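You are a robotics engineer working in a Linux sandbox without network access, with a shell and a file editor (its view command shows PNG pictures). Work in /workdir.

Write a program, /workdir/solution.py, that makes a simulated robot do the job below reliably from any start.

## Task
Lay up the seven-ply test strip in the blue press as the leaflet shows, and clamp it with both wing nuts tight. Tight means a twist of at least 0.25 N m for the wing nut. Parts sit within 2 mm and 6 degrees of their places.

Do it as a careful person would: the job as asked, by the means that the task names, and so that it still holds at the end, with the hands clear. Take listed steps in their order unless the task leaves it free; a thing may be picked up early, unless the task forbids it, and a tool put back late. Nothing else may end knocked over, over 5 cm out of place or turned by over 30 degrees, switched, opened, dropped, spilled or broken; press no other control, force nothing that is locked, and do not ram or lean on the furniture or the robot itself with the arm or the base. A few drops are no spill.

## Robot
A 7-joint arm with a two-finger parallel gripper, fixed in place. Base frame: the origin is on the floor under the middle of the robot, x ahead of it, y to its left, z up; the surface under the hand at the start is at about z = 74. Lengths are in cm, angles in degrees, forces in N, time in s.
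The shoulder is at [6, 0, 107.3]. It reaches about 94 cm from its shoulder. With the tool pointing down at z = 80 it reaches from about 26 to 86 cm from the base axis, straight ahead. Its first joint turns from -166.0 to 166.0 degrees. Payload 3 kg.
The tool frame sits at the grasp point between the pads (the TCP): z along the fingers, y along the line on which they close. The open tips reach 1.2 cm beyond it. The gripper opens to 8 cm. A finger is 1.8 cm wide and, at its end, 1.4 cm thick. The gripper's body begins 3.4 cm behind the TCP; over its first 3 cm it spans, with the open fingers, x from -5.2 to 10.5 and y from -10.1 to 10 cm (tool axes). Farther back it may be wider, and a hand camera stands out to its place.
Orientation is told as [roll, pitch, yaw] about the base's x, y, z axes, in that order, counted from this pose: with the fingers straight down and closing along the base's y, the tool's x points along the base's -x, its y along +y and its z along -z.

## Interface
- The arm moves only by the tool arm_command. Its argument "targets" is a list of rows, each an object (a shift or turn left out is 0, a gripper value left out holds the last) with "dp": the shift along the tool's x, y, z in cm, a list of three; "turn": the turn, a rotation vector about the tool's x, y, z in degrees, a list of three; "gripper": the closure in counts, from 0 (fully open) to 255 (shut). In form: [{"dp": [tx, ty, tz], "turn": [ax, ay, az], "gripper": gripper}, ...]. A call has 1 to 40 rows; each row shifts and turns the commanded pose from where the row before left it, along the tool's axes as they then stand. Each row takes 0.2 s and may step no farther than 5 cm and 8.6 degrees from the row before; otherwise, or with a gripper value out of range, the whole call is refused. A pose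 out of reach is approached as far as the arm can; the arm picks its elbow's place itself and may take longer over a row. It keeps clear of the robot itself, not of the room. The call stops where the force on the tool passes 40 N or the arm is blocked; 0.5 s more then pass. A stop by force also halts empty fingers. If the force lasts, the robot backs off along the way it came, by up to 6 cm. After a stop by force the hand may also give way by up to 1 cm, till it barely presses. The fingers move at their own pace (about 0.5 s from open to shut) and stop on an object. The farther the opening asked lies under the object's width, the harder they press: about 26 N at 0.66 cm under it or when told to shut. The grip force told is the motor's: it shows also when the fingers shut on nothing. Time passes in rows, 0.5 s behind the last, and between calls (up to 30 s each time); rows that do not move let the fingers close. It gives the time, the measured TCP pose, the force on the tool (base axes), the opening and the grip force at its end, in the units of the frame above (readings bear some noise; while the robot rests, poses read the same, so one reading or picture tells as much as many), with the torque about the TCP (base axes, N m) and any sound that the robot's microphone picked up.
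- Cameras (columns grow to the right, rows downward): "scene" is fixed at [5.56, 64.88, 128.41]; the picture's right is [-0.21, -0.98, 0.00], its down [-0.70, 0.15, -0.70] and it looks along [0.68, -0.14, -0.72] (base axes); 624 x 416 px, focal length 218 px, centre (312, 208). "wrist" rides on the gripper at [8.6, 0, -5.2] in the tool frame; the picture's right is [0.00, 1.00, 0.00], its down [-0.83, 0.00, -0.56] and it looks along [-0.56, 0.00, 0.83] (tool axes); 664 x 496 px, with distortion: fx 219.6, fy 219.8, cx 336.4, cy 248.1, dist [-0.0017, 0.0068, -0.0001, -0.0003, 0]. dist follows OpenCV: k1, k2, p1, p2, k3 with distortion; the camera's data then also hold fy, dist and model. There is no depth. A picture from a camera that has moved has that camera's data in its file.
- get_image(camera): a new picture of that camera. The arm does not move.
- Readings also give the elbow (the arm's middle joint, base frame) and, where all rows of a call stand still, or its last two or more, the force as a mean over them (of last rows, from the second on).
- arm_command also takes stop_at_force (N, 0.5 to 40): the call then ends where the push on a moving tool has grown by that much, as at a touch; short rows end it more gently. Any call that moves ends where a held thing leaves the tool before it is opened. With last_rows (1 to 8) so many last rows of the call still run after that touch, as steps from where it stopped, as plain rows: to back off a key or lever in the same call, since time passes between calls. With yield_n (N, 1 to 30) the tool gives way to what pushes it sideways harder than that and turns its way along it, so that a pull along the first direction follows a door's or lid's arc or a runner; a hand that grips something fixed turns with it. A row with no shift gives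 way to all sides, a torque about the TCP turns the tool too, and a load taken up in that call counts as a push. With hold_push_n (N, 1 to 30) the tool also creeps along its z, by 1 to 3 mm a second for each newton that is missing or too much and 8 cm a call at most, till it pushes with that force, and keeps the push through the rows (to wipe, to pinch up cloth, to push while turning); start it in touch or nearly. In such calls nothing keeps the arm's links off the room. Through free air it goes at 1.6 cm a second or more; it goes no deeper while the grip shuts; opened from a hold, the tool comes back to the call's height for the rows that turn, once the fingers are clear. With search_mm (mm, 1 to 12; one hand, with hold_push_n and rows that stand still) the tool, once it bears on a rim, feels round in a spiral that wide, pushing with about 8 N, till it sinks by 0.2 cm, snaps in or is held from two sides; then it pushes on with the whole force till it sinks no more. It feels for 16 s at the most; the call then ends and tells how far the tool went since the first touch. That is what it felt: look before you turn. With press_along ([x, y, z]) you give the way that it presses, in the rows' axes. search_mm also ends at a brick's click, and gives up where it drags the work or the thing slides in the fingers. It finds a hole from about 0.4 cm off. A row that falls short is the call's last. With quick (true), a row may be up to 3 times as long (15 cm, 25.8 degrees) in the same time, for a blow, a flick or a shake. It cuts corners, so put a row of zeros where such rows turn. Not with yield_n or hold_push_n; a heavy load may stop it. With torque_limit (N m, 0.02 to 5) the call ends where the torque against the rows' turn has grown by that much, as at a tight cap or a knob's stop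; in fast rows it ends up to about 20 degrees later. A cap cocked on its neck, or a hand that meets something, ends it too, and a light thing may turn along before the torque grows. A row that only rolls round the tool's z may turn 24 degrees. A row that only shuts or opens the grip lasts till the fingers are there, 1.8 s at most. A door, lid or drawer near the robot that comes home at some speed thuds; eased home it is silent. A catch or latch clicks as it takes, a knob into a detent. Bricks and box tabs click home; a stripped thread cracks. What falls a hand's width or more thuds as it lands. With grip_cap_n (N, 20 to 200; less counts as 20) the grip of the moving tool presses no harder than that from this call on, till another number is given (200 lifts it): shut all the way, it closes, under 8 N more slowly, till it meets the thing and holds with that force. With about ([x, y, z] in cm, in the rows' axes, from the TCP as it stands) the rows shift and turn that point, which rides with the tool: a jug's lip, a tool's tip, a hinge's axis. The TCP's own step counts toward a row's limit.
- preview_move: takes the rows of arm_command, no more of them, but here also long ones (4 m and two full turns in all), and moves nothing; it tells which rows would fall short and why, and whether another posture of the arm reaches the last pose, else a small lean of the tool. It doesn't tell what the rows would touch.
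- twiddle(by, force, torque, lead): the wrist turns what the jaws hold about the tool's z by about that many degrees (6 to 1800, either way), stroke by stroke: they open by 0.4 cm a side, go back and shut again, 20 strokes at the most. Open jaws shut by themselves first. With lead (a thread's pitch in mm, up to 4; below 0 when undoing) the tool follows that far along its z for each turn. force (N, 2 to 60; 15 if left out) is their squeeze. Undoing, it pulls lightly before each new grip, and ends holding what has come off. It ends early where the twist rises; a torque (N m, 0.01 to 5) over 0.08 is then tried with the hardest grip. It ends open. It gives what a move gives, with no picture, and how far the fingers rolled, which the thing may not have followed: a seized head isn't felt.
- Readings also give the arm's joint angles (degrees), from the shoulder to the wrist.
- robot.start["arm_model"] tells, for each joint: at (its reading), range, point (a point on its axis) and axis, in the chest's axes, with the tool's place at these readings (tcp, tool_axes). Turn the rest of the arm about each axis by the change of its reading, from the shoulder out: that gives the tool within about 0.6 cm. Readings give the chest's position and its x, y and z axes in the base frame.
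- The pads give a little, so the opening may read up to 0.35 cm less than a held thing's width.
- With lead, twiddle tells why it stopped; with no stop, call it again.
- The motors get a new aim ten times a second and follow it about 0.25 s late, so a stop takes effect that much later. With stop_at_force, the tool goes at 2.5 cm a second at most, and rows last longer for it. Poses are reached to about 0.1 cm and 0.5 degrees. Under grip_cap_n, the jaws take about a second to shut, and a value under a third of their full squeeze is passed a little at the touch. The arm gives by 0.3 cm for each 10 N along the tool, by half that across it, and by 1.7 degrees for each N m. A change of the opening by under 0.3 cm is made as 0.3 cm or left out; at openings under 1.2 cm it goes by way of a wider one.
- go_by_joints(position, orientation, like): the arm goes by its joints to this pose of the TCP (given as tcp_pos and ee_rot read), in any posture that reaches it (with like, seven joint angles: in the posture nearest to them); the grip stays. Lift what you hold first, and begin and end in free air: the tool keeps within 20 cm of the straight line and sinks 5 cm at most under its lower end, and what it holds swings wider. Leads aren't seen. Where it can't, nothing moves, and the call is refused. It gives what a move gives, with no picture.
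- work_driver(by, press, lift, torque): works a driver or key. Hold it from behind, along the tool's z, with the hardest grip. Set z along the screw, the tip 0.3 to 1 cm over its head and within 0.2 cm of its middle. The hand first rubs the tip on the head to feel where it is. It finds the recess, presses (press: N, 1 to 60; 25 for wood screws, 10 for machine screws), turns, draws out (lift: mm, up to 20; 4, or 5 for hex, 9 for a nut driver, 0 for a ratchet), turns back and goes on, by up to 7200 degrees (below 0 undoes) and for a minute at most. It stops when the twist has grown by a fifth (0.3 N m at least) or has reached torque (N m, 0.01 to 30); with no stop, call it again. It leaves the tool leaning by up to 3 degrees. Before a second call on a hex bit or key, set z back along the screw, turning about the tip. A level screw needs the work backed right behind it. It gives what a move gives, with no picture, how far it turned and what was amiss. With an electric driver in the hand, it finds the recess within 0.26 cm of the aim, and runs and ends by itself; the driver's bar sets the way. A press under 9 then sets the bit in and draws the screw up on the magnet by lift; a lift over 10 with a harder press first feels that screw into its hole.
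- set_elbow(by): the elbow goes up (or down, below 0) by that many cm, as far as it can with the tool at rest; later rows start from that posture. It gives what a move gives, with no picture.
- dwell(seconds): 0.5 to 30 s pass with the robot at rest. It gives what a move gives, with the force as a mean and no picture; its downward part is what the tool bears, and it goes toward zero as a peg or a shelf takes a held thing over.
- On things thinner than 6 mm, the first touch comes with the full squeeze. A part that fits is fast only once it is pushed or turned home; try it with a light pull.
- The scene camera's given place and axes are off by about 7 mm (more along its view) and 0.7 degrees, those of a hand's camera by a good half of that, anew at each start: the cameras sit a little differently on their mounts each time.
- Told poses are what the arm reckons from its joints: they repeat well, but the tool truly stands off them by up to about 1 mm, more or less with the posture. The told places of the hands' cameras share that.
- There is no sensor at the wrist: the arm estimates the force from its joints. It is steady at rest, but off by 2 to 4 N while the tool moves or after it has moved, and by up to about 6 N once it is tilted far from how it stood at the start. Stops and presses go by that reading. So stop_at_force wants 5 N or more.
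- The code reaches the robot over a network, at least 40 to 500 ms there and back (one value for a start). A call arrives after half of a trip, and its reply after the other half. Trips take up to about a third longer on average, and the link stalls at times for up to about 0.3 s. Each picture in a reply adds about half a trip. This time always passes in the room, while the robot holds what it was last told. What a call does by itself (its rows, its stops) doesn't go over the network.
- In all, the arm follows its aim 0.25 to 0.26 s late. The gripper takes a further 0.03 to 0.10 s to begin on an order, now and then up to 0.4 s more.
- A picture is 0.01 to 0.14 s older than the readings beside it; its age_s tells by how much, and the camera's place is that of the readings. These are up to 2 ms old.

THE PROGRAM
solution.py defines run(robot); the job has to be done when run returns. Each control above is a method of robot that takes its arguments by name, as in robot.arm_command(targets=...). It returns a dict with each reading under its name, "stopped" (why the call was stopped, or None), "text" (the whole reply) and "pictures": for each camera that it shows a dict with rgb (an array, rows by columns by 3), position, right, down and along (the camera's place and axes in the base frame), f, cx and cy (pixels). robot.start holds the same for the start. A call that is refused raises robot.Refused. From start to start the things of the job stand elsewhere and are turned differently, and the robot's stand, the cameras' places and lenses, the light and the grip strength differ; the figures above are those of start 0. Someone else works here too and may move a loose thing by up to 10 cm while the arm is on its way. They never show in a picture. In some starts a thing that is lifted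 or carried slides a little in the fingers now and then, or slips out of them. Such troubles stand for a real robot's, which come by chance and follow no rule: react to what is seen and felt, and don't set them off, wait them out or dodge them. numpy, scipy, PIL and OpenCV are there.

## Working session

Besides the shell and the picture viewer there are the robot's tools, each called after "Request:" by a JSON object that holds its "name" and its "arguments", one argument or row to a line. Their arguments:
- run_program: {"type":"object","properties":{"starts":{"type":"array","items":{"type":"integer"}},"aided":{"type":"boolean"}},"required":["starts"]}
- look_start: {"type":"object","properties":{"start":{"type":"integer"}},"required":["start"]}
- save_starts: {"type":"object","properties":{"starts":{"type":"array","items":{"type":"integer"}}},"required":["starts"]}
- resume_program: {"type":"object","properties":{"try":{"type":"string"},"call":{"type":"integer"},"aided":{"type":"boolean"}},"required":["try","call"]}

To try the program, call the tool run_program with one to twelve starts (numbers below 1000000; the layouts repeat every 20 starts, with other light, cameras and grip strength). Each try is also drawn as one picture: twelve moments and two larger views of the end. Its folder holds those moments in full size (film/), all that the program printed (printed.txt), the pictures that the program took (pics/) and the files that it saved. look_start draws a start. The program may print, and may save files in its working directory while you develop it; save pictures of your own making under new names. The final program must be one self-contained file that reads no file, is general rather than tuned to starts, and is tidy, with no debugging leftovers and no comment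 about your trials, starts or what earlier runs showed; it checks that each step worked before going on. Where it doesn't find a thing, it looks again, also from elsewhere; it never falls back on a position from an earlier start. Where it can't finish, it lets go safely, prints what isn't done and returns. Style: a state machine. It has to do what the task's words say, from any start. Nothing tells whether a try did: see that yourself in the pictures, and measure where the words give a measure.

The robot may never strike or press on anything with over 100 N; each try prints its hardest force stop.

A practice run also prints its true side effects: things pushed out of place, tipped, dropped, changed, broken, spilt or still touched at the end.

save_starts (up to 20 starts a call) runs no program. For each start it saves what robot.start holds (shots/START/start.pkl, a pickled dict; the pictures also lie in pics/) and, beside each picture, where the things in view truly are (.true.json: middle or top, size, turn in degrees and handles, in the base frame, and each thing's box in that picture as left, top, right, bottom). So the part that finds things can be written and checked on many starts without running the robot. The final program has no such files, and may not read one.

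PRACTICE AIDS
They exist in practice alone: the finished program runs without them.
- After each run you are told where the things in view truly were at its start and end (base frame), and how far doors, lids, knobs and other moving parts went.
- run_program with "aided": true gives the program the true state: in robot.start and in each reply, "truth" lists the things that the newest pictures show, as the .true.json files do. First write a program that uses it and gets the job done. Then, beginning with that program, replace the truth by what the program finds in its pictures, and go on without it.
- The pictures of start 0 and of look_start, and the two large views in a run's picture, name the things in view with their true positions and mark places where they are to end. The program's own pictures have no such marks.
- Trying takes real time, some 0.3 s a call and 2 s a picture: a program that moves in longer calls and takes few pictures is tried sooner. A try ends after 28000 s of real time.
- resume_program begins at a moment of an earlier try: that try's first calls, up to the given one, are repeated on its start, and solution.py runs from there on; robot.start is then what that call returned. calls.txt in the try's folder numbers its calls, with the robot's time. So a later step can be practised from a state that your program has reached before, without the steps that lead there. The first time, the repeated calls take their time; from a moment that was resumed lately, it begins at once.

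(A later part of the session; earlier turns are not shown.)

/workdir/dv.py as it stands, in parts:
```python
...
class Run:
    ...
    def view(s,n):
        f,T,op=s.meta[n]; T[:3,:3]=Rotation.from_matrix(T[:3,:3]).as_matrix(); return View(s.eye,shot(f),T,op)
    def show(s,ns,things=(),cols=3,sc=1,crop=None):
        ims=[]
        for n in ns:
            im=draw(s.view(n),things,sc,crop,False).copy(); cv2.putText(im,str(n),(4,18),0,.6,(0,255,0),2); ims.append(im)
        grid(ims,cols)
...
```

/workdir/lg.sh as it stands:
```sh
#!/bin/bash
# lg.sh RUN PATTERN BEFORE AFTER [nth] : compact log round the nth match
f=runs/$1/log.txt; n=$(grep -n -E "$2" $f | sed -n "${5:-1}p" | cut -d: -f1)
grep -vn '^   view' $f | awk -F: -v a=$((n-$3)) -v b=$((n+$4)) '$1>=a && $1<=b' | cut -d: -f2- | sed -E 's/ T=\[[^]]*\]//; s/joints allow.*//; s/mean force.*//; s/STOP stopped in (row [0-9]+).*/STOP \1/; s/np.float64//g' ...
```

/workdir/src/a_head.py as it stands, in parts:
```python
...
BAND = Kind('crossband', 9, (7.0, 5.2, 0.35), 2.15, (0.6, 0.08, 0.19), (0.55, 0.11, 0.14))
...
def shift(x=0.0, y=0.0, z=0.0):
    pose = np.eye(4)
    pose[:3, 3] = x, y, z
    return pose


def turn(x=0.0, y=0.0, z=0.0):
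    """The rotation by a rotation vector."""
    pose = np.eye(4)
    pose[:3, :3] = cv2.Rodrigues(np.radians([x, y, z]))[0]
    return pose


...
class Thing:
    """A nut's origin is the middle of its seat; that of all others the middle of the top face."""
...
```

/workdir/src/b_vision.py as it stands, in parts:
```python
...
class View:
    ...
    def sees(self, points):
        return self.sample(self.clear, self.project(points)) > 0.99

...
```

Request:
{"name": "run_program", "arguments": {
  "starts": [207,208,210,211,212,213,214,215,217,218,219,229]
}}

```text
start 207: the program ran to its end; ended at 1420 s after 710 calls; force stops 0; side effects: none; picture: runs/033_start207/film.png
truly, at the start (base frame, cm): face veneer middle [66.7, 2.0, 75.9], turned -38.0 degrees; crossband middle [2.1, 56.8, 76.0], turned -52.0 degrees; crossband middle [8.0, 49.7, 76.0], turned -50.0 degrees; crossband middle [14.0, 42.7, 76.0], turned -51.0 degrees; core veneer middle [71.6, 8.6, 75.9], turned -37.0 degrees; crossband middle [8.4, 62.1, 76.0], turned -47.0 degrees; crossband middle [14.3, 55.1, 76.0], turned -49.0 degrees; crossband middle [20.3, 48.1, 76.0], turned -50.0 degrees; core veneer middle [81.6, 21.6, 75.9], turned -38.0 degrees; crossband middle [14.7, 67.5, 76.0], turned -52.0 degrees; crossband middle [20.7, 60.5, 76.0], turned -51.0 degrees; crossband middle [26.6, 53.5, 76.0], turned -48.0 degrees; face veneer middle [76.4, 15.2, 75.9], turned -38.0 degrees; pressure plate middle [36.4, 18.2, 74.5], turned -42.0 degrees; clamp beam middle [35.8, 31.7, 75.5], turned -46.0 degrees; thick washer middle [19.0, 80.3, 75.8], turned -52.0 degrees
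truly, at the end (base frame, cm): face veneer middle [45.7, 37.1, 75.9], turned -45.0 degrees; crossband middle [40.6, 42.2, 76.9], turned -45.0 degrees; crossband middle [45.5, 37.2, 76.3], turned -45.0 degrees; crossband middle [40.6, 42.2, 76.3], turned -45.0 degrees; core veneer middle [45.7, 37.1, 76.6], turned -45.0 degrees; crossband middle [40.6, 42.2, 77.6], turned -45.0 degrees; crossband middle [45.5, 37.2, 76.9], turned -45.0 degrees; core veneer middle [45.6, 37.1, 77.2], turned -45.0 degrees; crossband middle [50.6, 32.1, 77.5], turned 135.0 degrees; crossband middle [45.5, 37.2, 77.6], turned -45.0 degrees; crossband middle [50.6, 32.1, 76.9], turned -45.0 degrees; face veneer middle [45.6, 37.2, 77.9], turned -45.0 degrees; pressure plate middle [45.6, 37.1, 78.5], turned -45.0 degrees; clamp beam middle [45.6, 37.2, 80.5], turned -45.0 degrees; thick washer middle [35.9, 46.8, 82.2], turned -66.0 degrees; wing nut middle [35.9, 46.9, 83.7], turned 51.0 degrees
laid 19 t 1420.3 []

start 208: the program ran to its end; ended at 1525 s after 785 calls; force stops 0; side effects: none; picture: runs/033_start208/film.png
truly, at the start (base frame, cm): face veneer middle [48.3, 11.8, 75.9], turned -57.0 degrees; crossband middle [-4.2, 60.2, 76.0], turned -45.0 degrees; crossband middle [2.6, 54.0, 76.0], turned -43.0 degrees; crossband middle [9.4, 47.7, 76.0], turned -44.0 degrees; core veneer middle [55.0, 16.5, 75.9], turned -55.0 degrees; crossband middle [1.4, 66.3, 76.0], turned -40.0 degrees; crossband middle [8.2, 60.1, 76.0], turned -42.0 degrees; crossband middle [15.0, 53.9, 76.0], turned -42.0 degrees; core veneer middle [68.7, 25.5, 75.9], turned -56.0 degrees; crossband middle [7.0, 72.4, 76.0], turned -45.0 degrees; crossband middle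 [13.8, 66.2, 76.0], turned -44.0 degrees; crossband middle [20.6, 60.0, 76.0], turned -41.0 degrees; face veneer middle [61.7, 21.2, 75.9], turned -56.0 degrees; pressure plate middle [25.4, 31.2, 74.5], turned 139.0 degrees; clamp beam middle [30.1, 36.4, 75.5], turned -44.0 degrees; thick washer middle [13.6, 79.5, 75.8], turned -46.0 degrees
truly, at the end (base frame, cm): face veneer middle [38.6, 44.2, 75.9], turned -45.0 degrees; crossband middle [33.5, 49.2, 76.9], turned -45.0 degrees; crossband middle [38.5, 44.3, 76.3], turned -45.0 degrees; crossband middle [33.6, 49.2, 76.3], turned -45.0 degrees; core veneer middle [38.6, 44.1, 76.6], turned -45.0 degrees; crossband middle [33.5, 49.2, 77.6], turned -45.0 degrees; crossband middle [38.5, 44.3, 76.9], turned -45.0 degrees; crossband middle [43.5, 39.2, 76.3], turned 135.0 degrees; core veneer middle [38.6, 44.2, 77.2], turned -45.0 degrees; crossband middle [43.6, 39.2, 77.5], turned 135.0 degrees; crossband middle [38.5, 44.3, 77.6], turned -45.0 degrees; crossband middle [43.6, 39.2, 76.9], turned -45.0 degrees; face veneer middle [38.5, 44.2, 77.9], turned -45.0 degrees; pressure plate middle [38.6, 44.2, 78.5], turned 135.0 degrees; clamp beam middle [38.6, 44.2, 80.5], turned -45.0 degrees; thick washer middle [28.8, 54.0, 82.3], turned -59.0 degrees
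laid 19 t 1525.3 ['the move was stopped: stopped in row 6: the held thing left ']

start 210: the program ran to its end; ended at 1623 s after 765 calls; force stops 0; side effects: none; picture: runs/033_start210/film.png
truly, at the start (base frame, cm): face veneer middle [54.7, 11.0, 75.9], turned -57.0 degrees; crossband middle [-1.5, 64.4, 76.0], turned -41.0 degrees; crossband middle [5.7, 58.6, 76.0], turned -39.0 degrees; crossband middle [12.9, 52.8, 76.0], turned -40.0 degrees; core veneer middle [61.5, 15.6, 75.9], turned -56.0 degrees; crossband middle [3.7, 70.8, 76.0], turned -36.0 degrees; crossband middle [10.9, 65.1, 76.0], turned -38.0 degrees; crossband middle [18.1, 59.3, 76.0], turned -39.0 degrees; core veneer middle [75.3, 24.6, 75.9], turned -57.0 degrees; crossband middle [8.9, 77.3, 76.0], turned -41.0 degrees; crossband middle [16.1, 71.5, 76.0], turned -40.0 degrees; crossband middle [23.3, 65.8, 76.0], turned -37.0 degrees; face veneer middle [68.3, 20.3, 75.9], turned -57.0 degrees; pressure plate middle [30.5, 34.6, 74.5], turned -51.0 degrees; clamp beam middle [38.0, 37.8, 75.5], turned -45.0 degrees; thick washer middle [17.9, 83.1, 75.8], turned -47.0 degrees
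truly, at the end (base frame, cm): crossband middle [50.6, 39.2, 76.3], turned 135.0 degrees; crossband middle [50.6, 39.2, 77.5], turned 135.0 degrees; crossband middle [50.6, 39.2, 76.9], turned 135.0 degrees; face veneer middle [45.6, 44.2, 77.9], turned -45.0 degrees; pressure plate middle [45.7, 44.2, 78.5], turned -45.0 degrees; clamp beam middle [45.6, 44.3, 80.5], turned -45.0 degrees; thick washer middle [55.4, 34.4, 82.2], turned -92.0 degrees; thick washer middle [35.9, 53.9, 82.2], turned -65.0 degrees; wing nut middle [55.4, 34.4, 83.7], turned -33.0 degrees; wing nut middle [35.9, 53.9, 83.7], turned 50.0 degrees; long stick board middle [65.0, 17.8, 74.9], turned -57.0 degrees; leaflet middle [69.7, 59.9, 87.3], turned -52.0 degrees
laid 19 t 1623.3 ['the move was stopped: stopped in row 5: the held thing left ']

start 211: the program ran to its end; ended at 915 s after 452 calls; force stops 0; side effects: none; picture: runs/033_start211/film.png
truly, at the start (base frame, cm): face veneer middle [58.5, -1.0, 75.9], turned -46.0 degrees; crossband middle [1.8, 54.3, 76.0], turned -49.0 degrees; crossband middle [8.1, 47.6, 76.0], turned -47.0 degrees; crossband middle [14.4, 40.9, 76.0], turned -48.0 degrees; core veneer middle [64.2, 4.8, 75.9], turned -44.0 degrees; crossband middle [7.9, 60.0, 76.0], turned -45.0 degrees; crossband middle [14.2, 53.3, 76.0], turned -46.0 degrees; crossband middle [20.4, 46.5, 76.0], turned -47.0 degrees; core veneer middle [75.9, 16.4, 75.9], turned -45.0 degrees; crossband middle [14.0, 65.7, 76.0], turned -49.0 degrees; crossband middle [20.2, 58.9, 76.0], turned -49.0 degrees; crossband middle [26.5, 52.2, 76.0], turned -45.0 degrees; face veneer middle [69.9, 10.8, 75.9], turned -45.0 degrees; pressure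 plate middle [40.2, 16.2, 74.5], turned -52.0 degrees; clamp beam middle [38.2, 29.2, 75.5], turned -46.0 degrees; thick washer middle [15.2, 77.3, 75.8], turned -37.0 degrees
truly, at the end (base frame, cm): face veneer middle [45.7, 37.1, 75.9], turned -45.0 degrees; crossband middle [14.4, 40.9, 76.0], turned -48.0 degrees; core veneer middle [45.7, 37.1, 76.6], turned -45.0 degrees; core veneer middle [45.7, 37.1, 77.2], turned -45.0 degrees; crossband middle [45.5, 37.2, 77.6], turned -45.0 degrees; pressure plate middle [40.2, 16.2, 74.5], turned -52.0 degrees; clamp beam middle [38.2, 29.2, 75.5], turned -46.0 degrees; thick washer middle [15.2, 77.3, 75.8], turned -37.0 degrees; thick washer middle [19.9, 73.8, 75.8], turned -37.0 degrees; wing nut middle [35.0, 76.3, 75.0], turned 105.0 degrees; wing nut middle [26.8, 65.9, 75.8], turned -13.0 degrees; nut board middle [23.2, 71.3, 74.8], turned -37.0 degrees; taped trimmings bundle middle [43.9, 94.7, 75.6], turned -45.0 degrees; wide stick board middle [14.2, 53.3, 74.9], turned -47.0 degrees
Not done: crossband 3 of ply 6, face veneer of ply 7, pressure plate, clamp beam, washer 1, washer 2, wing nut 1, wing nut 2, tightening the nuts.
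laid 11 t 914.8 ['no crossband can be taken', 'no crossband can be taken', 'no crossband can be taken', 'no crossband can be taken', 'no crossband can be taken', 'no crossband can be taken', 'no crossband can be taken', 'no crossband can be taken', 'no crossband can be taken', 'no crossband can be taken', 'no crossband can be taken', 'no crossband can be taken', 'no crossband can be taken', 'no crossband can be taken', 'no crossband can be taken']

start 212: the program ran to its end; ended at 1391 s after 700 calls; force stops 0; side effects: none; picture: runs/033_start212/film.png
truly, at the start (base frame, cm): face veneer middle [53.5, 7.7, 75.9], turned -49.0 degrees; crossband middle [3.2, 62.7, 76.0], turned -49.0 degrees; crossband middle [9.5, 56.0, 76.0], turned -47.0 degrees; crossband middle [15.8, 49.3, 76.0], turned -48.0 degrees; core veneer middle [59.5, 13.2, 75.9], turned -47.0 degrees; crossband middle [9.3, 68.4, 76.0], turned -44.0 degrees; crossband middle [15.5, 61.7, 76.0], turned -46.0 degrees; crossband middle [21.8, 54.9, 76.0], turned -47.0 degrees; core veneer middle [71.8, 24.1, 75.9], turned -48.0 degrees; crossband middle [15.3, 74.0, 76.0], turned -49.0 degrees; crossband middle [21.6, 67.3, 76.0], turned -48.0 degrees; crossband middle [27.9, 60.6, 76.0], turned -45.0 degrees; face veneer middle [65.5, 18.8, 75.9], turned -48.0 degrees; pressure plate middle [36.2, 26.3, 74.5], turned -49.0 degrees; clamp beam middle [38.5, 36.2, 75.5], turned -44.0 degrees; thick washer middle [25.9, 82.7, 75.8], turned -24.0 degrees
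truly, at the end (base frame, cm): face veneer middle [45.6, 44.2, 75.9], turned -45.0 degrees; crossband middle [40.6, 49.2, 76.9], turned -45.0 degrees; crossband middle [45.6, 44.3, 76.3], turned -45.0 degrees; crossband middle [40.6, 49.2, 76.3], turned -45.0 degrees; core veneer middle [45.7, 44.2, 76.6], turned -45.0 degrees; crossband middle [40.6, 49.2, 77.6], turned -45.0 degrees; crossband middle [45.6, 44.3, 76.9], turned -45.0 degrees; core veneer middle [45.6, 44.2, 77.2], turned -45.0 degrees; crossband middle [45.6, 44.3, 77.6], turned -45.0 degrees; crossband middle [50.6, 39.2, 76.9], turned -45.0 degrees; face veneer middle [45.6, 44.2, 77.9], turned -45.0 degrees; pressure plate middle [45.6, 44.2, 78.5], turned -45.0 degrees; clamp beam middle [45.7, 44.2, 80.5], turned -45.0 degrees; thick washer middle [35.9, 53.9, 82.3], turned -39.0 degrees; wing nut middle [35.9, 54.0, 83.8], turned 71.0 degrees; wing nut middle [55.4, 34.4, 83.7], turned 66.0 degrees
laid 19 t 1390.9 []

start 213: the program ran to its end; ended at 1513 s after 775 calls; force stops 0; side effects: none; picture: runs/033_start213/film.png
truly, at the start (base frame, cm): face veneer middle [61.8, -1.9, 75.9], turned -64.0 degrees; crossband middle [3.1, 54.0, 76.0], turned -51.0 degrees; crossband middle [9.2, 47.1, 76.0], turned -49.0 degrees; crossband middle [15.3, 40.2, 76.0], turned -50.0 degrees; core veneer middle [69.1, 1.9, 75.9], turned -63.0 degrees; crossband middle [9.4, 59.5, 76.0], turned -46.0 degrees; crossband middle [15.4, 52.6, 76.0], turned -48.0 degrees; crossband middle [21.5, 45.7, 76.0], turned -49.0 degrees; core veneer middle [83.8, 9.1, 75.9], turned -64.0 degrees; crossband middle [15.6, 65.0, 76.0], turned -51.0 degrees; crossband middle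 [21.7, 58.1, 76.0], turned -50.0 degrees; crossband middle [27.7, 51.2, 76.0], turned -47.0 degrees; face veneer middle [76.3, 5.7, 75.9], turned -64.0 degrees; pressure plate middle [41.3, 13.8, 74.5], turned -39.0 degrees; clamp beam middle [40.0, 28.1, 75.5], turned -42.0 degrees; wing nut middle [51.8, 39.8, 75.4], turned -141.0 degrees
truly, at the end (base frame, cm): face veneer middle [49.2, 33.6, 75.9], turned -45.0 degrees; core veneer middle [49.2, 33.6, 76.6], turned 135.0 degrees; face veneer middle [49.2, 33.6, 77.9], turned -45.0 degrees; pressure plate middle [49.2, 33.6, 78.5], turned -45.0 degrees; clamp beam middle [49.1, 33.6, 80.5], turned -45.0 degrees; thick washer middle [39.4, 43.4, 82.2], turned -47.0 degrees; wing nut middle [58.9, 23.8, 83.7], turned -147.0 degrees; wing nut middle [39.4, 43.3, 83.7], turned -156.0 degrees; wide stick board middle [15.4, 52.6, 74.9], turned -49.0 degrees; leaflet middle [70.0, 51.4, 87.3], turned -51.0 degrees; nut board middle [28.9, 68.8, 74.8], turned -32.0 degrees
laid 19 t 1512.6 ['the core veneer is not where it was', 'the clamp beam is not where it was']

start 214: the program ran to its end; ended at 1601 s after 720 calls; force stops 0; side effects: none; picture: runs/033_start214/film.png
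truly, at the start (base frame, cm): face veneer middle [55.0, 4.4, 75.9], turned -51.0 degrees; crossband middle [-1.0, 55.9, 76.0], turned -43.0 degrees; crossband middle [6.0, 50.0, 76.0], turned -40.0 degrees; crossband middle [13.0, 44.1, 76.0], turned -41.0 degrees; core veneer middle [61.2, 9.7, 75.9], turned -49.0 degrees; crossband middle [4.3, 62.3, 76.0], turned -38.0 degrees; crossband middle [11.4, 56.3, 76.0], turned -40.0 degrees; crossband middle [18.4, 50.4, 76.0], turned -40.0 degrees; core veneer middle [73.8, 20.2, 75.9], turned -50.0 degrees; crossband middle [9.7, 68.6, 76.0], turned -43.0 degrees; crossband middle [16.7, 62.7, 76.0], turned -42.0 degrees; crossband middle [23.8, 56.8, 76.0], turned -39.0 degrees; face veneer middle [67.4, 15.2, 75.9], turned -50.0 degrees; pressure plate middle [29.7, 22.5, 74.5], turned -51.0 degrees; clamp beam middle [35.7, 28.4, 75.5], turned 131.0 degrees; thick washer middle [15.9, 78.1, 75.8], turned -45.0 degrees
truly, at the end (base frame, cm): face veneer middle [42.1, 40.7, 75.9], turned -45.0 degrees; crossband middle [37.1, 45.7, 76.9], turned -45.0 degrees; crossband middle [42.0, 40.7, 76.3], turned -45.0 degrees; crossband middle [37.1, 45.7, 76.3], turned -45.0 degrees; crossband middle [37.1, 45.7, 77.6], turned -45.0 degrees; crossband middle [42.0, 40.7, 76.9], turned -45.0 degrees; crossband middle [42.0, 40.7, 77.5], turned -45.0 degrees; pressure plate middle [42.1, 40.7, 78.5], turned -45.0 degrees; clamp beam middle [42.1, 40.7, 80.5], turned 135.0 degrees; thick washer middle [51.8, 30.9, 82.2], turned -91.0 degrees; thick washer middle [32.3, 50.4, 82.2], turned -61.0 degrees; wing nut middle [32.3, 50.4, 83.7], turned 36.0 degrees; wing nut middle [51.8, 30.9, 83.7], turned 65.0 degrees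; wide stick board middle [11.4, 56.3, 74.9], turned -40.0 degrees; nut board middle [23.0, 71.1, 74.8], turned -45.0 degrees; leaflet middle [62.9, 56.5, 87.3], turned -52.0 degrees
laid 19 t 1600.3 []

start 215: the program ran to its end; ended at 1591 s after 795 calls; force stops 0; side effects: none; picture: runs/033_start215/film.png
truly, at the start (base frame, cm): face veneer middle [61.2, 8.3, 75.9], turned -55.0 degrees; crossband middle [-0.3, 60.2, 76.0], turned -47.0 degrees; crossband middle [6.3, 53.8, 76.0], turned -44.0 degrees; crossband middle [12.9, 47.4, 76.0], turned -45.0 degrees; core veneer middle [67.8, 13.1, 75.9], turned -54.0 degrees; crossband middle [5.5, 66.2, 76.0], turned -42.0 degrees; crossband middle [12.1, 59.7, 76.0], turned -44.0 degrees; crossband middle [18.7, 53.3, 76.0], turned -44.0 degrees; core veneer middle [81.2, 22.6, 75.9], turned -55.0 degrees; crossband middle [11.3, 72.1, 76.0], turned -47.0 degrees; crossband middle [17.9, 65.7, 76.0], turned -46.0 degrees; crossband middle [24.5, 59.3, 76.0], turned -43.0 degrees; face veneer middle [74.4, 18.1, 75.9], turned -55.0 degrees; pressure plate middle [26.9, 30.1, 74.5], turned 136.0 degrees; clamp beam middle [33.7, 37.6, 75.5], turned -46.0 degrees; thick washer middle [15.9, 78.1, 75.8], turned -45.0 degrees
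truly, at the end (base frame, cm): face veneer middle [42.1, 40.7, 75.9], turned -45.0 degrees; crossband middle [42.0, 40.8, 76.3], turned -45.0 degrees; crossband middle [37.1, 45.7, 76.3], turned -45.0 degrees; core veneer middle [42.1, 40.7, 76.6], turned -45.0 degrees; core veneer middle [42.1, 40.7, 77.2], turned -45.0 degrees; face veneer middle [42.0, 40.7, 77.9], turned -45.0 degrees; pressure plate middle [42.1, 40.7, 78.5], turned 135.0 degrees; clamp beam middle [42.0, 40.7, 80.5], turned -45.0 degrees; thick washer middle [51.9, 30.9, 82.2], turned -90.0 degrees; thick washer middle [32.3, 50.4, 82.2], turned -60.0 degrees; wing nut middle [51.8, 30.9, 83.7], turned -103.0 degrees; wing nut middle [32.3, 50.4, 83.7], turned -152.0 degrees; wide stick board middle [12.1, 59.7, 74.9], turned -44.0 degrees; nut board middle [23.0, 71.1, 74.8], turned -45.0 degrees; leaflet middle [64.2, 60.4, 87.3], turned -45.0 degrees
laid 19 t 1590.8 []

start 217: the program ran to its end; ended at 1448 s after 670 calls; force stops 0; side effects: none; picture: runs/033_start217/film.png
truly, at the start (base frame, cm): face veneer middle [29.1, -38.3, 75.9], turned -92.0 degrees; crossband middle [28.3, 36.4, 76.0], turned -85.0 degrees; crossband middle [29.5, 27.3, 76.0], turned -83.0 degrees; crossband middle [30.7, 18.2, 76.0], turned -84.0 degrees; core veneer middle [37.3, -38.3, 75.9], turned -90.0 degrees; crossband middle [36.6, 37.5, 76.0], turned -80.0 degrees; crossband middle [37.8, 28.4, 76.0], turned -82.0 degrees; crossband middle [38.9, 19.2, 76.0], turned -82.0 degrees; core veneer middle [53.7, -38.7, 75.9], turned -91.0 degrees; crossband middle [44.8, 38.6, 76.0], turned -85.0 degrees; crossband middle [46.0, 29.4, 76.0], turned -84.0 degrees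; crossband middle [47.2, 20.3, 76.0], turned -81.0 degrees; face veneer middle [45.5, -38.3, 75.9], turned -91.0 degrees; pressure plate middle [29.6, -0.4, 74.5], turned 78.0 degrees; clamp beam middle [38.4, -6.6, 75.5], turned -89.0 degrees; thick washer middle [65.6, 39.3, 75.8], turned -94.0 degrees
truly, at the end (base frame, cm): core veneer middle [48.5, -6.0, 76.6], turned -90.0 degrees; crossband middle [48.5, -5.9, 77.5], turned -90.0 degrees; pressure plate middle [48.5, -6.1, 78.5], turned 90.0 degrees; clamp beam middle [48.6, -6.0, 80.5], turned -90.0 degrees; thick washer middle [48.4, 7.8, 82.2], turned -121.0 degrees; wing nut middle [48.5, -19.8, 83.7], turned -11.0 degrees; wing nut middle [48.5, 7.8, 83.7], turned -25.0 degrees; wide stick board middle [37.8, 28.4, 74.9], turned -83.0 degrees; nut board middle [64.9, 29.4, 74.8], turned -94.0 degrees; leaflet middle [74.1, -14.3, 87.3], turned -84.0 degrees
laid 19 t 1447.9 []

start 218: the program ran to its end; ended at 1497 s after 705 calls; force stops 0; side effects: none; picture: runs/033_start218/film.png
truly, at the start (base frame, cm): face veneer middle [46.4, -26.8, 75.9], turned -95.0 degrees; crossband middle [35.4, 53.5, 76.0], turned -91.0 degrees; crossband middle [35.6, 44.3, 76.0], turned -88.0 degrees; crossband middle [35.9, 35.1, 76.0], turned -90.0 degrees; core veneer middle [54.6, -27.3, 75.9], turned -93.0 degrees; crossband middle [43.7, 53.7, 76.0], turned -86.0 degrees; crossband middle [43.9, 44.5, 76.0], turned -88.0 degrees; crossband middle [44.2, 35.3, 76.0], turned -88.0 degrees; core veneer middle [70.9, -28.6, 75.9], turned -94.0 degrees; crossband middle [52.0, 53.9, 76.0], turned -91.0 degrees; crossband middle [52.2, 44.7, 76.0], turned -90.0 degrees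; crossband middle [52.5, 35.5, 76.0], turned -87.0 degrees; face veneer middle [62.8, -27.7, 75.9], turned -94.0 degrees; pressure plate middle [33.5, 6.8, 74.5], turned -87.0 degrees; clamp beam middle [42.6, 5.1, 75.5], turned -88.0 degrees; thick washer middle [60.0, 58.4, 75.8], turned -88.0 degrees
truly, at the end (base frame, cm): pressure plate middle [53.5, 9.0, 78.5], turned -90.0 degrees; clamp beam middle [53.5, 8.9, 80.5], turned -90.0 degrees; thick washer middle [53.6, 22.8, 82.2], turned -118.0 degrees; wing nut middle [53.5, -4.8, 83.7], turned -77.0 degrees; wing nut middle [53.5, 22.8, 83.7], turned 122.0 degrees; wide stick board middle [43.9, 44.5, 74.9], turned -88.0 degrees; leaflet middle [82.5, 12.3, 87.3], turned -91.0 degrees; nut board middle [60.2, 48.4, 74.8], turned -88.0 degrees
laid 19 t 1496.9 []

start 219: the program ran to its end; ended at 1598 s after 708 calls; force stops 0; side effects: none; picture: runs/033_start219/film.png
truly, at the start (base frame, cm): face veneer middle [69.1, -6.8, 75.9], turned -24.0 degrees; crossband middle [3.6, 52.5, 76.0], turned -49.0 degrees; crossband middle [10.0, 45.9, 76.0], turned -46.0 degrees; crossband middle [16.4, 39.3, 76.0], turned -47.0 degrees; core veneer middle [72.3, 0.8, 75.9], turned -23.0 degrees; crossband middle [9.6, 58.3, 76.0], turned -44.0 degrees; crossband middle [16.0, 51.7, 76.0], turned -46.0 degrees; crossband middle [22.4, 45.0, 76.0], turned -46.0 degrees; core veneer middle [78.9, 15.8, 75.9], turned -24.0 degrees; crossband middle [15.6, 64.0, 76.0], turned -49.0 degrees; crossband middle [22.0, 57.4, 76.0], turned -48.0 degrees; crossband middle [28.3, 50.8, 76.0], turned -44.0 degrees; face veneer middle [75.3, 8.4, 75.9], turned -24.0 degrees; pressure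 plate middle [35.4, 19.5, 74.5], turned -39.0 degrees; clamp beam middle [39.8, 27.2, 75.5], turned -44.0 degrees; thick washer middle [23.2, 70.4, 75.8], turned -44.0 degrees
truly, at the end (base frame, cm): core veneer middle [49.1, 33.7, 76.6], turned -45.0 degrees; face veneer middle [49.2, 33.6, 77.9], turned -45.0 degrees; pressure plate middle [49.1, 33.6, 78.5], turned -45.0 degrees; clamp beam middle [49.2, 33.7, 80.5], turned -45.0 degrees; thick washer middle [39.4, 43.3, 82.2], turned -59.0 degrees; wing nut middle [39.4, 43.3, 83.7], turned -158.0 degrees; leaflet middle [65.0, 54.0, 87.3], turned -43.0 degrees; nut board middle [30.3, 63.4, 74.8], turned -44.0 degrees; wide stick board middle [16.0, 51.7, 74.9], turned -46.0 degrees
laid 19 t 1597.5 []

start 229: the program ran to its end; ended at 1853 s after 813 calls; force stops 0; side effects: none; picture: runs/033_start229/film.png
truly, at the start (base frame, cm): face veneer middle [66.6, 7.5, 75.9], turned -52.0 degrees; crossband middle [1.7, 54.7, 76.0], turned -43.0 degrees; crossband middle [8.7, 48.7, 76.0], turned -41.0 degrees; crossband middle [15.7, 42.8, 76.0], turned -42.0 degrees; core veneer middle [72.9, 12.8, 75.9], turned -50.0 degrees; crossband middle [7.0, 61.0, 76.0], turned -38.0 degrees; crossband middle [14.0, 55.0, 76.0], turned -40.0 degrees; crossband middle [21.0, 49.1, 76.0], turned -40.0 degrees; core veneer middle [85.7, 23.0, 75.9], turned -51.0 degrees; crossband middle [12.4, 67.3, 76.0], turned -43.0 degrees; crossband middle [19.4, 61.4, 76.0], turned -42.0 degrees; crossband middle [26.4, 55.4, 76.0], turned -39.0 degrees; face veneer middle [79.2, 18.1, 75.9], turned -51.0 degrees; pressure plate middle [57.6, 40.0, 74.5], turned -51.0 degrees; clamp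 beam middle [34.1, 27.3, 75.5], turned -58.0 degrees; wing nut middle [44.0, 52.4, 75.0], turned 15.0 degrees
truly, at the end (base frame, cm): face veneer middle [45.6, 37.2, 75.9], turned -45.0 degrees; crossband middle [45.5, 37.2, 76.3], turned -45.0 degrees; core veneer middle [45.6, 37.2, 76.6], turned -45.0 degrees; crossband middle [40.6, 42.2, 77.6], turned -45.0 degrees; crossband middle [45.6, 37.2, 76.9], turned -45.0 degrees; crossband middle [50.6, 32.1, 76.3], turned 135.0 degrees; core veneer middle [45.6, 37.2, 77.2], turned -45.0 degrees; crossband middle [50.6, 32.1, 77.5], turned 135.0 degrees; crossband middle [45.6, 37.2, 77.6], turned -45.0 degrees; crossband middle [50.6, 32.1, 76.9], turned 135.0 degrees; face veneer middle [45.6, 37.2, 77.9], turned -45.0 degrees; pressure plate middle [45.6, 37.2, 78.5], turned -45.0 degrees; clamp beam middle [45.6, 37.1, 80.5], turned -45.0 degrees; thick washer middle [35.8, 46.9, 82.3], turned -59.0 degrees; wing nut middle [35.9, 46.9, 83.7], turned 58.0 degrees; wing nut middle [55.4, 27.4, 83.7], turned 68.0 degrees
laid 19 t 1853.1 []
```

```bash
cd /workdir; grep -E "stock" runs/033_start211/log.txt | tail -1 | cut -c1-700; grep -E "^  spot crossband" runs/033_start211/log.txt | head -14;  W=175 ./lg.sh 033_start211 'TROUBLE' 4 50 1
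```

```text
  stock [('face ', [58.3, -1.1, 76.1]), ('press', [40.1, 16.2, 75.0]), ('face ', [69.8, 10.6, 76.1]), ('core ', [64.1, 4.7, 76.1]), ('cross', [26.6, 52.2, 76.2]), ('core ', [75.8, 16.2, 76.1]), ('clamp', [38.1, 29.2, 77.1]), ('washe', [20.0, 73.8, 76.0]), ('washe', [15.4, 77.3, 76.0]), ('wing ', [27.0, 65.9, 75.9]), ('wing ', [35.1, 76.0, 75.1]), ('cross', [14.1, 65.6, 76.2]), ('cross', [20.3, 58.9, 76.2]), ('cross', [20.4, 46.6, 76.3]), ('cross', [14.2, 53.3, 76.2]), ('cross', [1.9, 54.4, 76.1]), ('cross', [8.2, 47.6, 76.1]), ('cross', [8.0, 60.1, 76.1]), ('nut b', [23.8, 71.0, 74.7])]
  spot crossband 0.48 0.73 [ 26.16  51.81  77.3    0.01  -0.01 134.66]
  spot crossband 0.34 0.46 [ 13.84  65.09  76.43   0.    -0.   132.12]
  spot crossband 0.34 0.63 [ 14.09  65.6   76.21  -0.01  -0.01 130.36]
  spot crossband 0.88 0.92 [ 20.33  58.93  76.18  -0.     0.   131.29]
  spot crossband 0.34 0.64 [ 20.37  46.61  76.34  -0.    -0.   132.9 ]
  spot crossband 0.99 1.00 [ 14.21  53.28  76.17   0.    -0.   133.37]
  spot crossband 0.99 0.99 [  1.93  54.41  76.1    0.    -0.   130.33]
  spot crossband 0.99 0.99 [  8.16  47.65  76.12   0.    -0.   132.64]
  spot crossband 0.99 0.99 [  8.03  60.06  76.11   0.    -0.   135.18]
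  spot crossband 0.42 0.60 [37.88 90.75 81.07 18.15  2.23 74.03]
  spot crossband 0.28 0.73 [ 37.55  85.45  84.49  15.93  51.62 123.21]
  spot crossband 0.26 0.25 [41.88 40.   74.31  0.97  0.57 45.94]
  spot crossband 0.24 0.25 [38.66 42.63 79.1   1.34  0.81 46.29]
  spot crossband 0.24 0.25 [37.53 43.56 80.7   1.85  1.14 46.34]
  sound -0.02
   #328 arm t=624 p=[43.9, 38.68, 87.52] r=[0.2, -0.1, 134.9] F=[-1.2, 0.8, -2.1] w=0.00 g=27  
== tick_off [10 laid] after call 328 t=624 cpu=93
== choose [11 laid] after call 328 t=624 cpu=93
  TROUBLE no crossband can be taken
== recover [11 laid] after call 328 t=624 cpu=93
   #329 dwe t=626 p=[43.92, 38.71, 87.53] r=[0.1, -0.1, 134.9] F=[-1.1, 0.8, -2.3] w=0.00 g=27  
== search [11 laid] after call 329 t=626 cpu=93
   #330 arm t=627 p=[43.92, 38.71, 87.53] r=[0.1, -0.1, 134.9] F=[-1.3, 0.9, -2.3] w=7.99 g=0  
   #331 go_ t=630 p=[24.06, 67.6, 97.01] r=[0.1, 12.0, 75.1] F=[2.0, 1.3, 0.0] w=7.99 g=0  
   #333 go_ t=633 p=[24.08, 67.65, 96.99] r=[0.1, 0.0, 165.0] F=[-0.2, 1.8, -0.8] w=7.99 g=0  
  spot crossband 0.42 0.60 [37.88 90.75 81.07 18.15  2.23 74.03]
  spot crossband 0.28 0.73 [ 37.55  85.45  84.49  15.93  51.62 123.21]
  spot crossband 0.26 0.25 [41.88 40.   74.31  0.97  0.57 45.94]
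  spot crossband 0.24 0.25 [38.66 42.63 79.1   1.34  0.81 46.29]
  spot crossband 0.24 0.25 [37.53 43.56 80.7   1.85  1.14 46.34]
  spot crossband 0.23 0.00 [36.66 44.24 82.3   2.37  1.45 46.52]
  spot crossband 0.21 0.05 [  7.28  51.43  81.03 -21.89 -40.42  72.72]
  spot crossband 0.21 0.21 [18.17 49.16 82.51 -6.94 -4.01 54.73]
== choose [11 laid] after call 334 t=633 cpu=101
  grip crossband inf None
  TROUBLE no crossband can be taken
== recover [11 laid] after call 334 t=633 cpu=102
   #335 dwe t=644 p=[24.07, 67.65, 96.99] r=[0.1, 0.0, 165.0] F=[-0.3, 2.1, -1.3] w=7.99 g=0  
== search [11 laid] after call 335 t=644 cpu=102
   #336 arm t=644 p=[24.07, 67.65, 96.99] r=[0.1, 0.0, 165.0] F=[-0.2, 2.3, -1.5] w=7.99 g=0  
   #337 go_ t=646 p=[34.48, 77.05, 92.04] r=[-15.5, -12.5, 121.3] F=[-0.2, 0.2, -0.3] w=7.99 g=0  
   #339 go_ t=649 p=[34.44, 77.05, 92.03] r=[10.4, -17.1, 38.1] F=[-0.3, 0.7, -1.6] w=7.99 g=0  
   #341 go_ t=652 p=[34.41, 76.97, 91.98] r=[18.9, 6.4, -39.3] F=[1.1, 1.0, -0.4] w=7.99 g=0  
  spot crossband 0.43 0.66 [37.26 88.22 83.07 -2.43 18.03 50.84]
  spot crossband 0.41 0.38 [50.35 84.9  78.22 19.22  2.69 45.28]
  spot crossband 0.41 0.72 [ 40.39  86.96  83.05 -24.49   1.32   2.34]
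  spot crossband 0.41 0.63 [42.02 86.22 81.36 -4.29  6.36 43.36]
  spot crossband 0.40 0.59 [38.11 82.81 83.46 -7.49 15.82 40.06]
  spot crossband 0.40 0.65 [ 43.8   86.28  80.41 -23.84   2.96  98.58]
  spot crossband 0.39 0.65 [ 41.75  85.42  82.83 -34.25  18.5   91.48]
  spot crossband 0.37 0.37 [48.76 84.35 79.66 27.9   8.74 39.05]
== choose [11 laid] after call 342 t=652 cpu=109
  grip crossband inf None
  TROUBLE no crossband can be taken
== recover [11 laid] after call 342 t=652 cpu=109
   #343 dwe t=660 p=[34.4, 76.98, 91.98] r=[18.9, 6.4, -39.1] F=[1.2, 1.0, -0.4] w=7.99 g=0  
== search [11 laid] after call 343 t=660 cpu=109
   #344 arm t=661 p=[34.4, 76.98, 91.98] r=[18.9, 6.4, -39.1] F=[1.1, 0.9, -0.2] w=7.99 g=0  
   #345 go_ t=663 p=[37.14, 78.55, 91.98] r=[19.8, -3.5, -12.1] F=[-0.4, 1.9, -0.5] w=7.99 g=0  
```

```bash
cd /workdir && sed -n 1,125p runs/033_start211/log.txt | grep -v "^   view" | grep -v " pic$" | cut -c1-120 | sed -E 's/ F=.*//' | awk 'NR<95' ; cat > t6.py <<'E'
from dv import *
r=Run('033_start211')
ks=sorted(r.meta); print(ks[:24], r.eye.grey)
p=np.array([[14.4,40.9,76.15]])
sel=[k for k in ks if k<75 and r.view(k).sees(p)[0]]; print(sel)
T=Thing(BAND,shift(*p[0])@turn(z=-48))
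r.show(sel[:6],[T],cols=3)
E
python t6.py
```

```text
== survey [0 laid] after call 0 t=0 cpu=1
   #1 arm t=1 p=[38.89, -3.8, 109.64] r=[-0.1, 0.0, 0.0]
   #2 go_ t=4 p=[50.99, -31.57, 102.97] r=[0.2, 18.1, -35.2]
   #4 go_ t=6 p=[60.68, -5.9, 102.99] r=[0.0, 18.2, -6.0]
   #6 go_ t=9 p=[56.66, 21.37, 102.96] r=[-0.2, 17.8, 22.8]
   #8 go_ t=11 p=[39.85, 43.3, 102.98] r=[-0.1, 17.8, 52.2]
   #10 go_ t=14 p=[15.65, 54.25, 103.03] r=[0.2, 17.9, 80.2]
  spot press 0.75 0.78 [ 45.    37.07  76.92  -0.09   0.05 135.02]
  spot press 0.61 0.55 [ 50.74  31.4   76.59  -0.01  -0.01 134.91]
  leaflet guesses [(np.float32(0.95), [-11.5, -25.3]), (np.float32(0.93), [-10.8, -25.4]), (np.float32(0.85), [-11.0, -2
  spot face veneer 0.99 0.94 [ 57.89  -0.81  77.29  -0.01  -0.03 134.13]
  spot face veneer 0.93 0.93 [ 69.14  10.86  77.23   0.    -0.01 134.62]
  spot core veneer 0.99 0.92 [ 63.52   5.01  77.22   0.01  -0.03 135.63]
  spot core veneer 0.44 0.72 [ 75.11  16.22  77.34   0.    -0.02 134.58]
  spot crossband 0.48 0.73 [ 26.16  51.81  77.3    0.01  -0.01 134.66]
  spot crossband 0.34 0.46 [ 13.84  65.09  76.43   0.    -0.   132.12]
  spot pressure plate 0.88 0.93 [ 39.74  16.19  76.01  -0.01   0.01 127.91]
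  spot pressure plate 0.51 0.53 [21.49 38.88 75.08 -0.    0.01 43.03]
  spot pressure plate 0.48 0.38 [39.95 56.78 75.07  0.   -0.    7.77]
  spot clamp beam 0.61 0.69 [ 37.68  29.15  78.22  -0.09   0.03 134.27]
  spot clamp beam 0.48 0.44 [ 28.8   38.23  77.97  -0.01   0.   134.26]
== calibrate [0 laid] after call 11 t=14 cpu=20
   #12 go_ t=36 p=[51.37, 30.7, 88.94] r=[0.1, 0.0, -44.8]
   #14 go_ t=38 p=[39.97, 42.07, 93.94] r=[0.1, -0.1, -44.8]
   #16 go_ t=42 p=[52.78, 32.18, 95.95] r=[-0.1, 11.8, 45.1]
   #18 go_ t=45 p=[40.12, 44.8, 95.87] r=[-0.1, 11.8, 45.0]
   #20 go_ t=47 p=[42.28, 34.09, 89.94] r=[-0.1, -24.9, 44.9]
   #22 go_ t=51 p=[38.58, 43.43, 88.94] r=[0.1, 0.1, 135.0]
   #24 go_ t=53 p=[49.96, 32.1, 93.95] r=[0.1, 0.0, 135.0]
  seat [ 0.01  0.03  0.99 -0.16 -0.41  0.19] press [ 45.6   37.05  75.79   0.04   0.03 134.77] [(240, 0.81), (248, 0.96)
  press [ 45.6   37.05  75.79   0.1    0.02 134.77] [(180, 0.76), (207, 0.96), (180, 0.69), (247, 0.85), (0, 0)]
  leaflet guesses [(np.float32(0.97), [-11.5, -25.8]), (np.float32(0.97), [-10.8, -25.9]), (np.float32(0.93), [-11.0, -2
  leaflet (array([-11.67, -25.89,  11.24, -59.27, -10.14,  17.58]), [(119, 0.71), (281, 0.99), (41, 0.59), (0, 0), (0, 0
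== sound_bed [0 laid] after call 25 t=53 cpu=31
   #26 go_ t=63 p=[45.56, 37.02, 87.58] r=[0.1, 0.1, 134.9]
   #27 arm t=64 p=[45.62, 37.04, 87.6] r=[0.1, 0.0, 134.9]
   #28 arm t=66 p=[45.57, 37.08, 82.1] r=[0.1, 0.0, 135.0]
   #29 arm t=68 p=[45.58, 37.02, 77.76] r=[0.1, 0.0, 135.0]
   #30 arm t=72 p=[45.64, 37.05, 77.08] r=[0.1, 0.0, 135.0]
  sound 0.08
   #31 arm t=74 p=[45.53, 37.0, 87.59] r=[0.1, 0.0, 134.9]
== gauge [0 laid] after call 31 t=74 cpu=31
   #32 go_ t=75 p=[43.17, 39.55, 87.59] r=[0.1, 0.1, 134.9]
   #33 arm t=76 p=[43.2, 39.59, 82.22] r=[0.1, 0.1, 135.0]
   #34 arm t=79 p=[43.15, 39.56, 78.53] r=[0.1, 0.0, 135.0]
   #35 arm t=80 p=[42.66, 39.01, 78.54] r=[0.0, 0.0, 135.0]
   #36 arm t=83 p=[42.19, 38.61, 78.5] r=[-0.1, 0.0, 135.0]
   #37 arm t=84 p=[43.67, 40.05, 78.46] r=[0.1, 0.0, 134.6]
   #38 arm t=88 p=[44.13, 40.44, 78.47] r=[0.0, 0.0, 134.7]
   #39 arm t=89 p=[43.12, 39.53, 78.5] r=[0.0, 0.0, 134.7]
   #40 arm t=91 p=[43.1, 39.53, 87.59] r=[0.1, 0.1, 134.6]
  gauge 1 -0.012 1.333
   #41 go_ t=92 p=[43.43, 34.89, 87.62] r=[0.0, 0.0, 134.6]
   #42 arm t=93 p=[43.46, 34.95, 82.22] r=[0.0, 0.0, 134.6]
   #43 arm t=96 p=[43.45, 34.91, 78.49] r=[0.0, 0.0, 134.6]
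   #44 arm t=96 p=[42.46, 35.8, 78.47] r=[0.0, 0.1, 134.6]
   #45 arm t=100 p=[42.12, 36.24, 78.49] r=[0.0, 0.0, 134.7]
   #46 arm t=102 p=[44.32, 33.92, 78.5] r=[0.0, 0.0, 134.6]
   #47 arm t=106 p=[44.77, 33.49, 78.51] r=[0.0, 0.0, 134.6]
   #48 arm t=106 p=[43.4, 34.88, 78.52] r=[0.0, 0.1, 135.1]
   #49 arm t=108 p=[43.42, 34.82, 87.61] r=[0.0, 0.0, 135.1]
  gauge 0 -0.035 1.909
== take_stock [0 laid] after call 49 t=108 cpu=31
  spot crossband 0.34 0.63 [ 14.09  65.6   76.21  -0.01  -0.01 130.36]
  spot washer 0.96 0.98 [20.01 73.76 76.02 -0.   -0.    0.  ]
  spot washer 0.94 0.97 [15.4  77.27 76.02 -0.   -0.    0.  ]
  spot washer 0.54 0.51 [39.25  2.31 75.94 -0.   -0.   -0.  ]
  spot washer 0.51 0.40 [42.29 -8.13 76.16  0.    0.   -0.  ]
  spot wing nut 0.36 0.88 [ 27.25  67.04  75.89  91.1  -10.98 -10.98]
  spot wing nut 0.23 0.80 [33.9  75.74 75.21 63.28 84.69 75.56]
  spot wing nut 0.12 0.34 [ 71.58  21.52  76.3  103.76 -45.84 -36.37]
  spot wing nut 0.11 0.30 [ 76.61  17.    76.15 118.07 -24.81  -4.49]
   #50 go_ t=134 p=[24.03, 67.61, 96.99] r=[0.0, 12.0, 75.1]
   #52 go_ t=137 p=[4.86, 61.98, 97.02] r=[0.0, 11.7, 91.0]
  spot crossband 0.88 0.92 [ 20.33  58.93  76.18  -0.     0.   131.29]
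  spot crossband 0.34 0.64 [ 20.37  46.61  76.34  -0.    -0.   132.9 ]
   #54 go_ t=141 p=[74.79, 13.37, 97.02] r=[-0.1, 12.0, 10.9]
   #56 go_ t=145 p=[51.36, 42.29, 96.97] r=[0.1, 11.9, 43.0]
   #58 go_ t=148 p=[23.25, 33.88, 97.02] r=[0.0, 11.8, 63.2]
   #60 go_ t=151 p=[41.01, 14.89, 97.0] r=[0.1, 12.1, 22.8]
   #62 go_ t=155 p=[-11.06, 52.33, 96.99] r=[0.0, 12.2, 107.9]
  spot crossband 0.99 1.00 [ 14.21  53.28  76.17   0.    -0.   133.37]
  spot crossband 0.99 0.99 [  1.93  54.41  76.1    0.    -0.   130.33]
  spot crossband 0.99 0.99 [  8.16  47.65  76.12   0.    -0.   132.64]
  spot crossband 0.99 0.99 [  8.03  60.06  76.11   0.    -0.   135.18]
   #64 go_ t=160 p=[41.0, 42.46, 96.98] r=[-0.2, 12.1, 50.2]
   #65 go_ t=162 p=[60.63, -6.66, 96.97] r=[0.3, 12.2, -7.2]
[3, 5, 7, 9, 11, 13, 15, 17, 19, 21, 23, 25, 51, 53, 55, 57, 59, 61, 63, 66, 69, 71, 76, 94] [4.65 0.07 0.04]
[9, 11, 59, 63]
```

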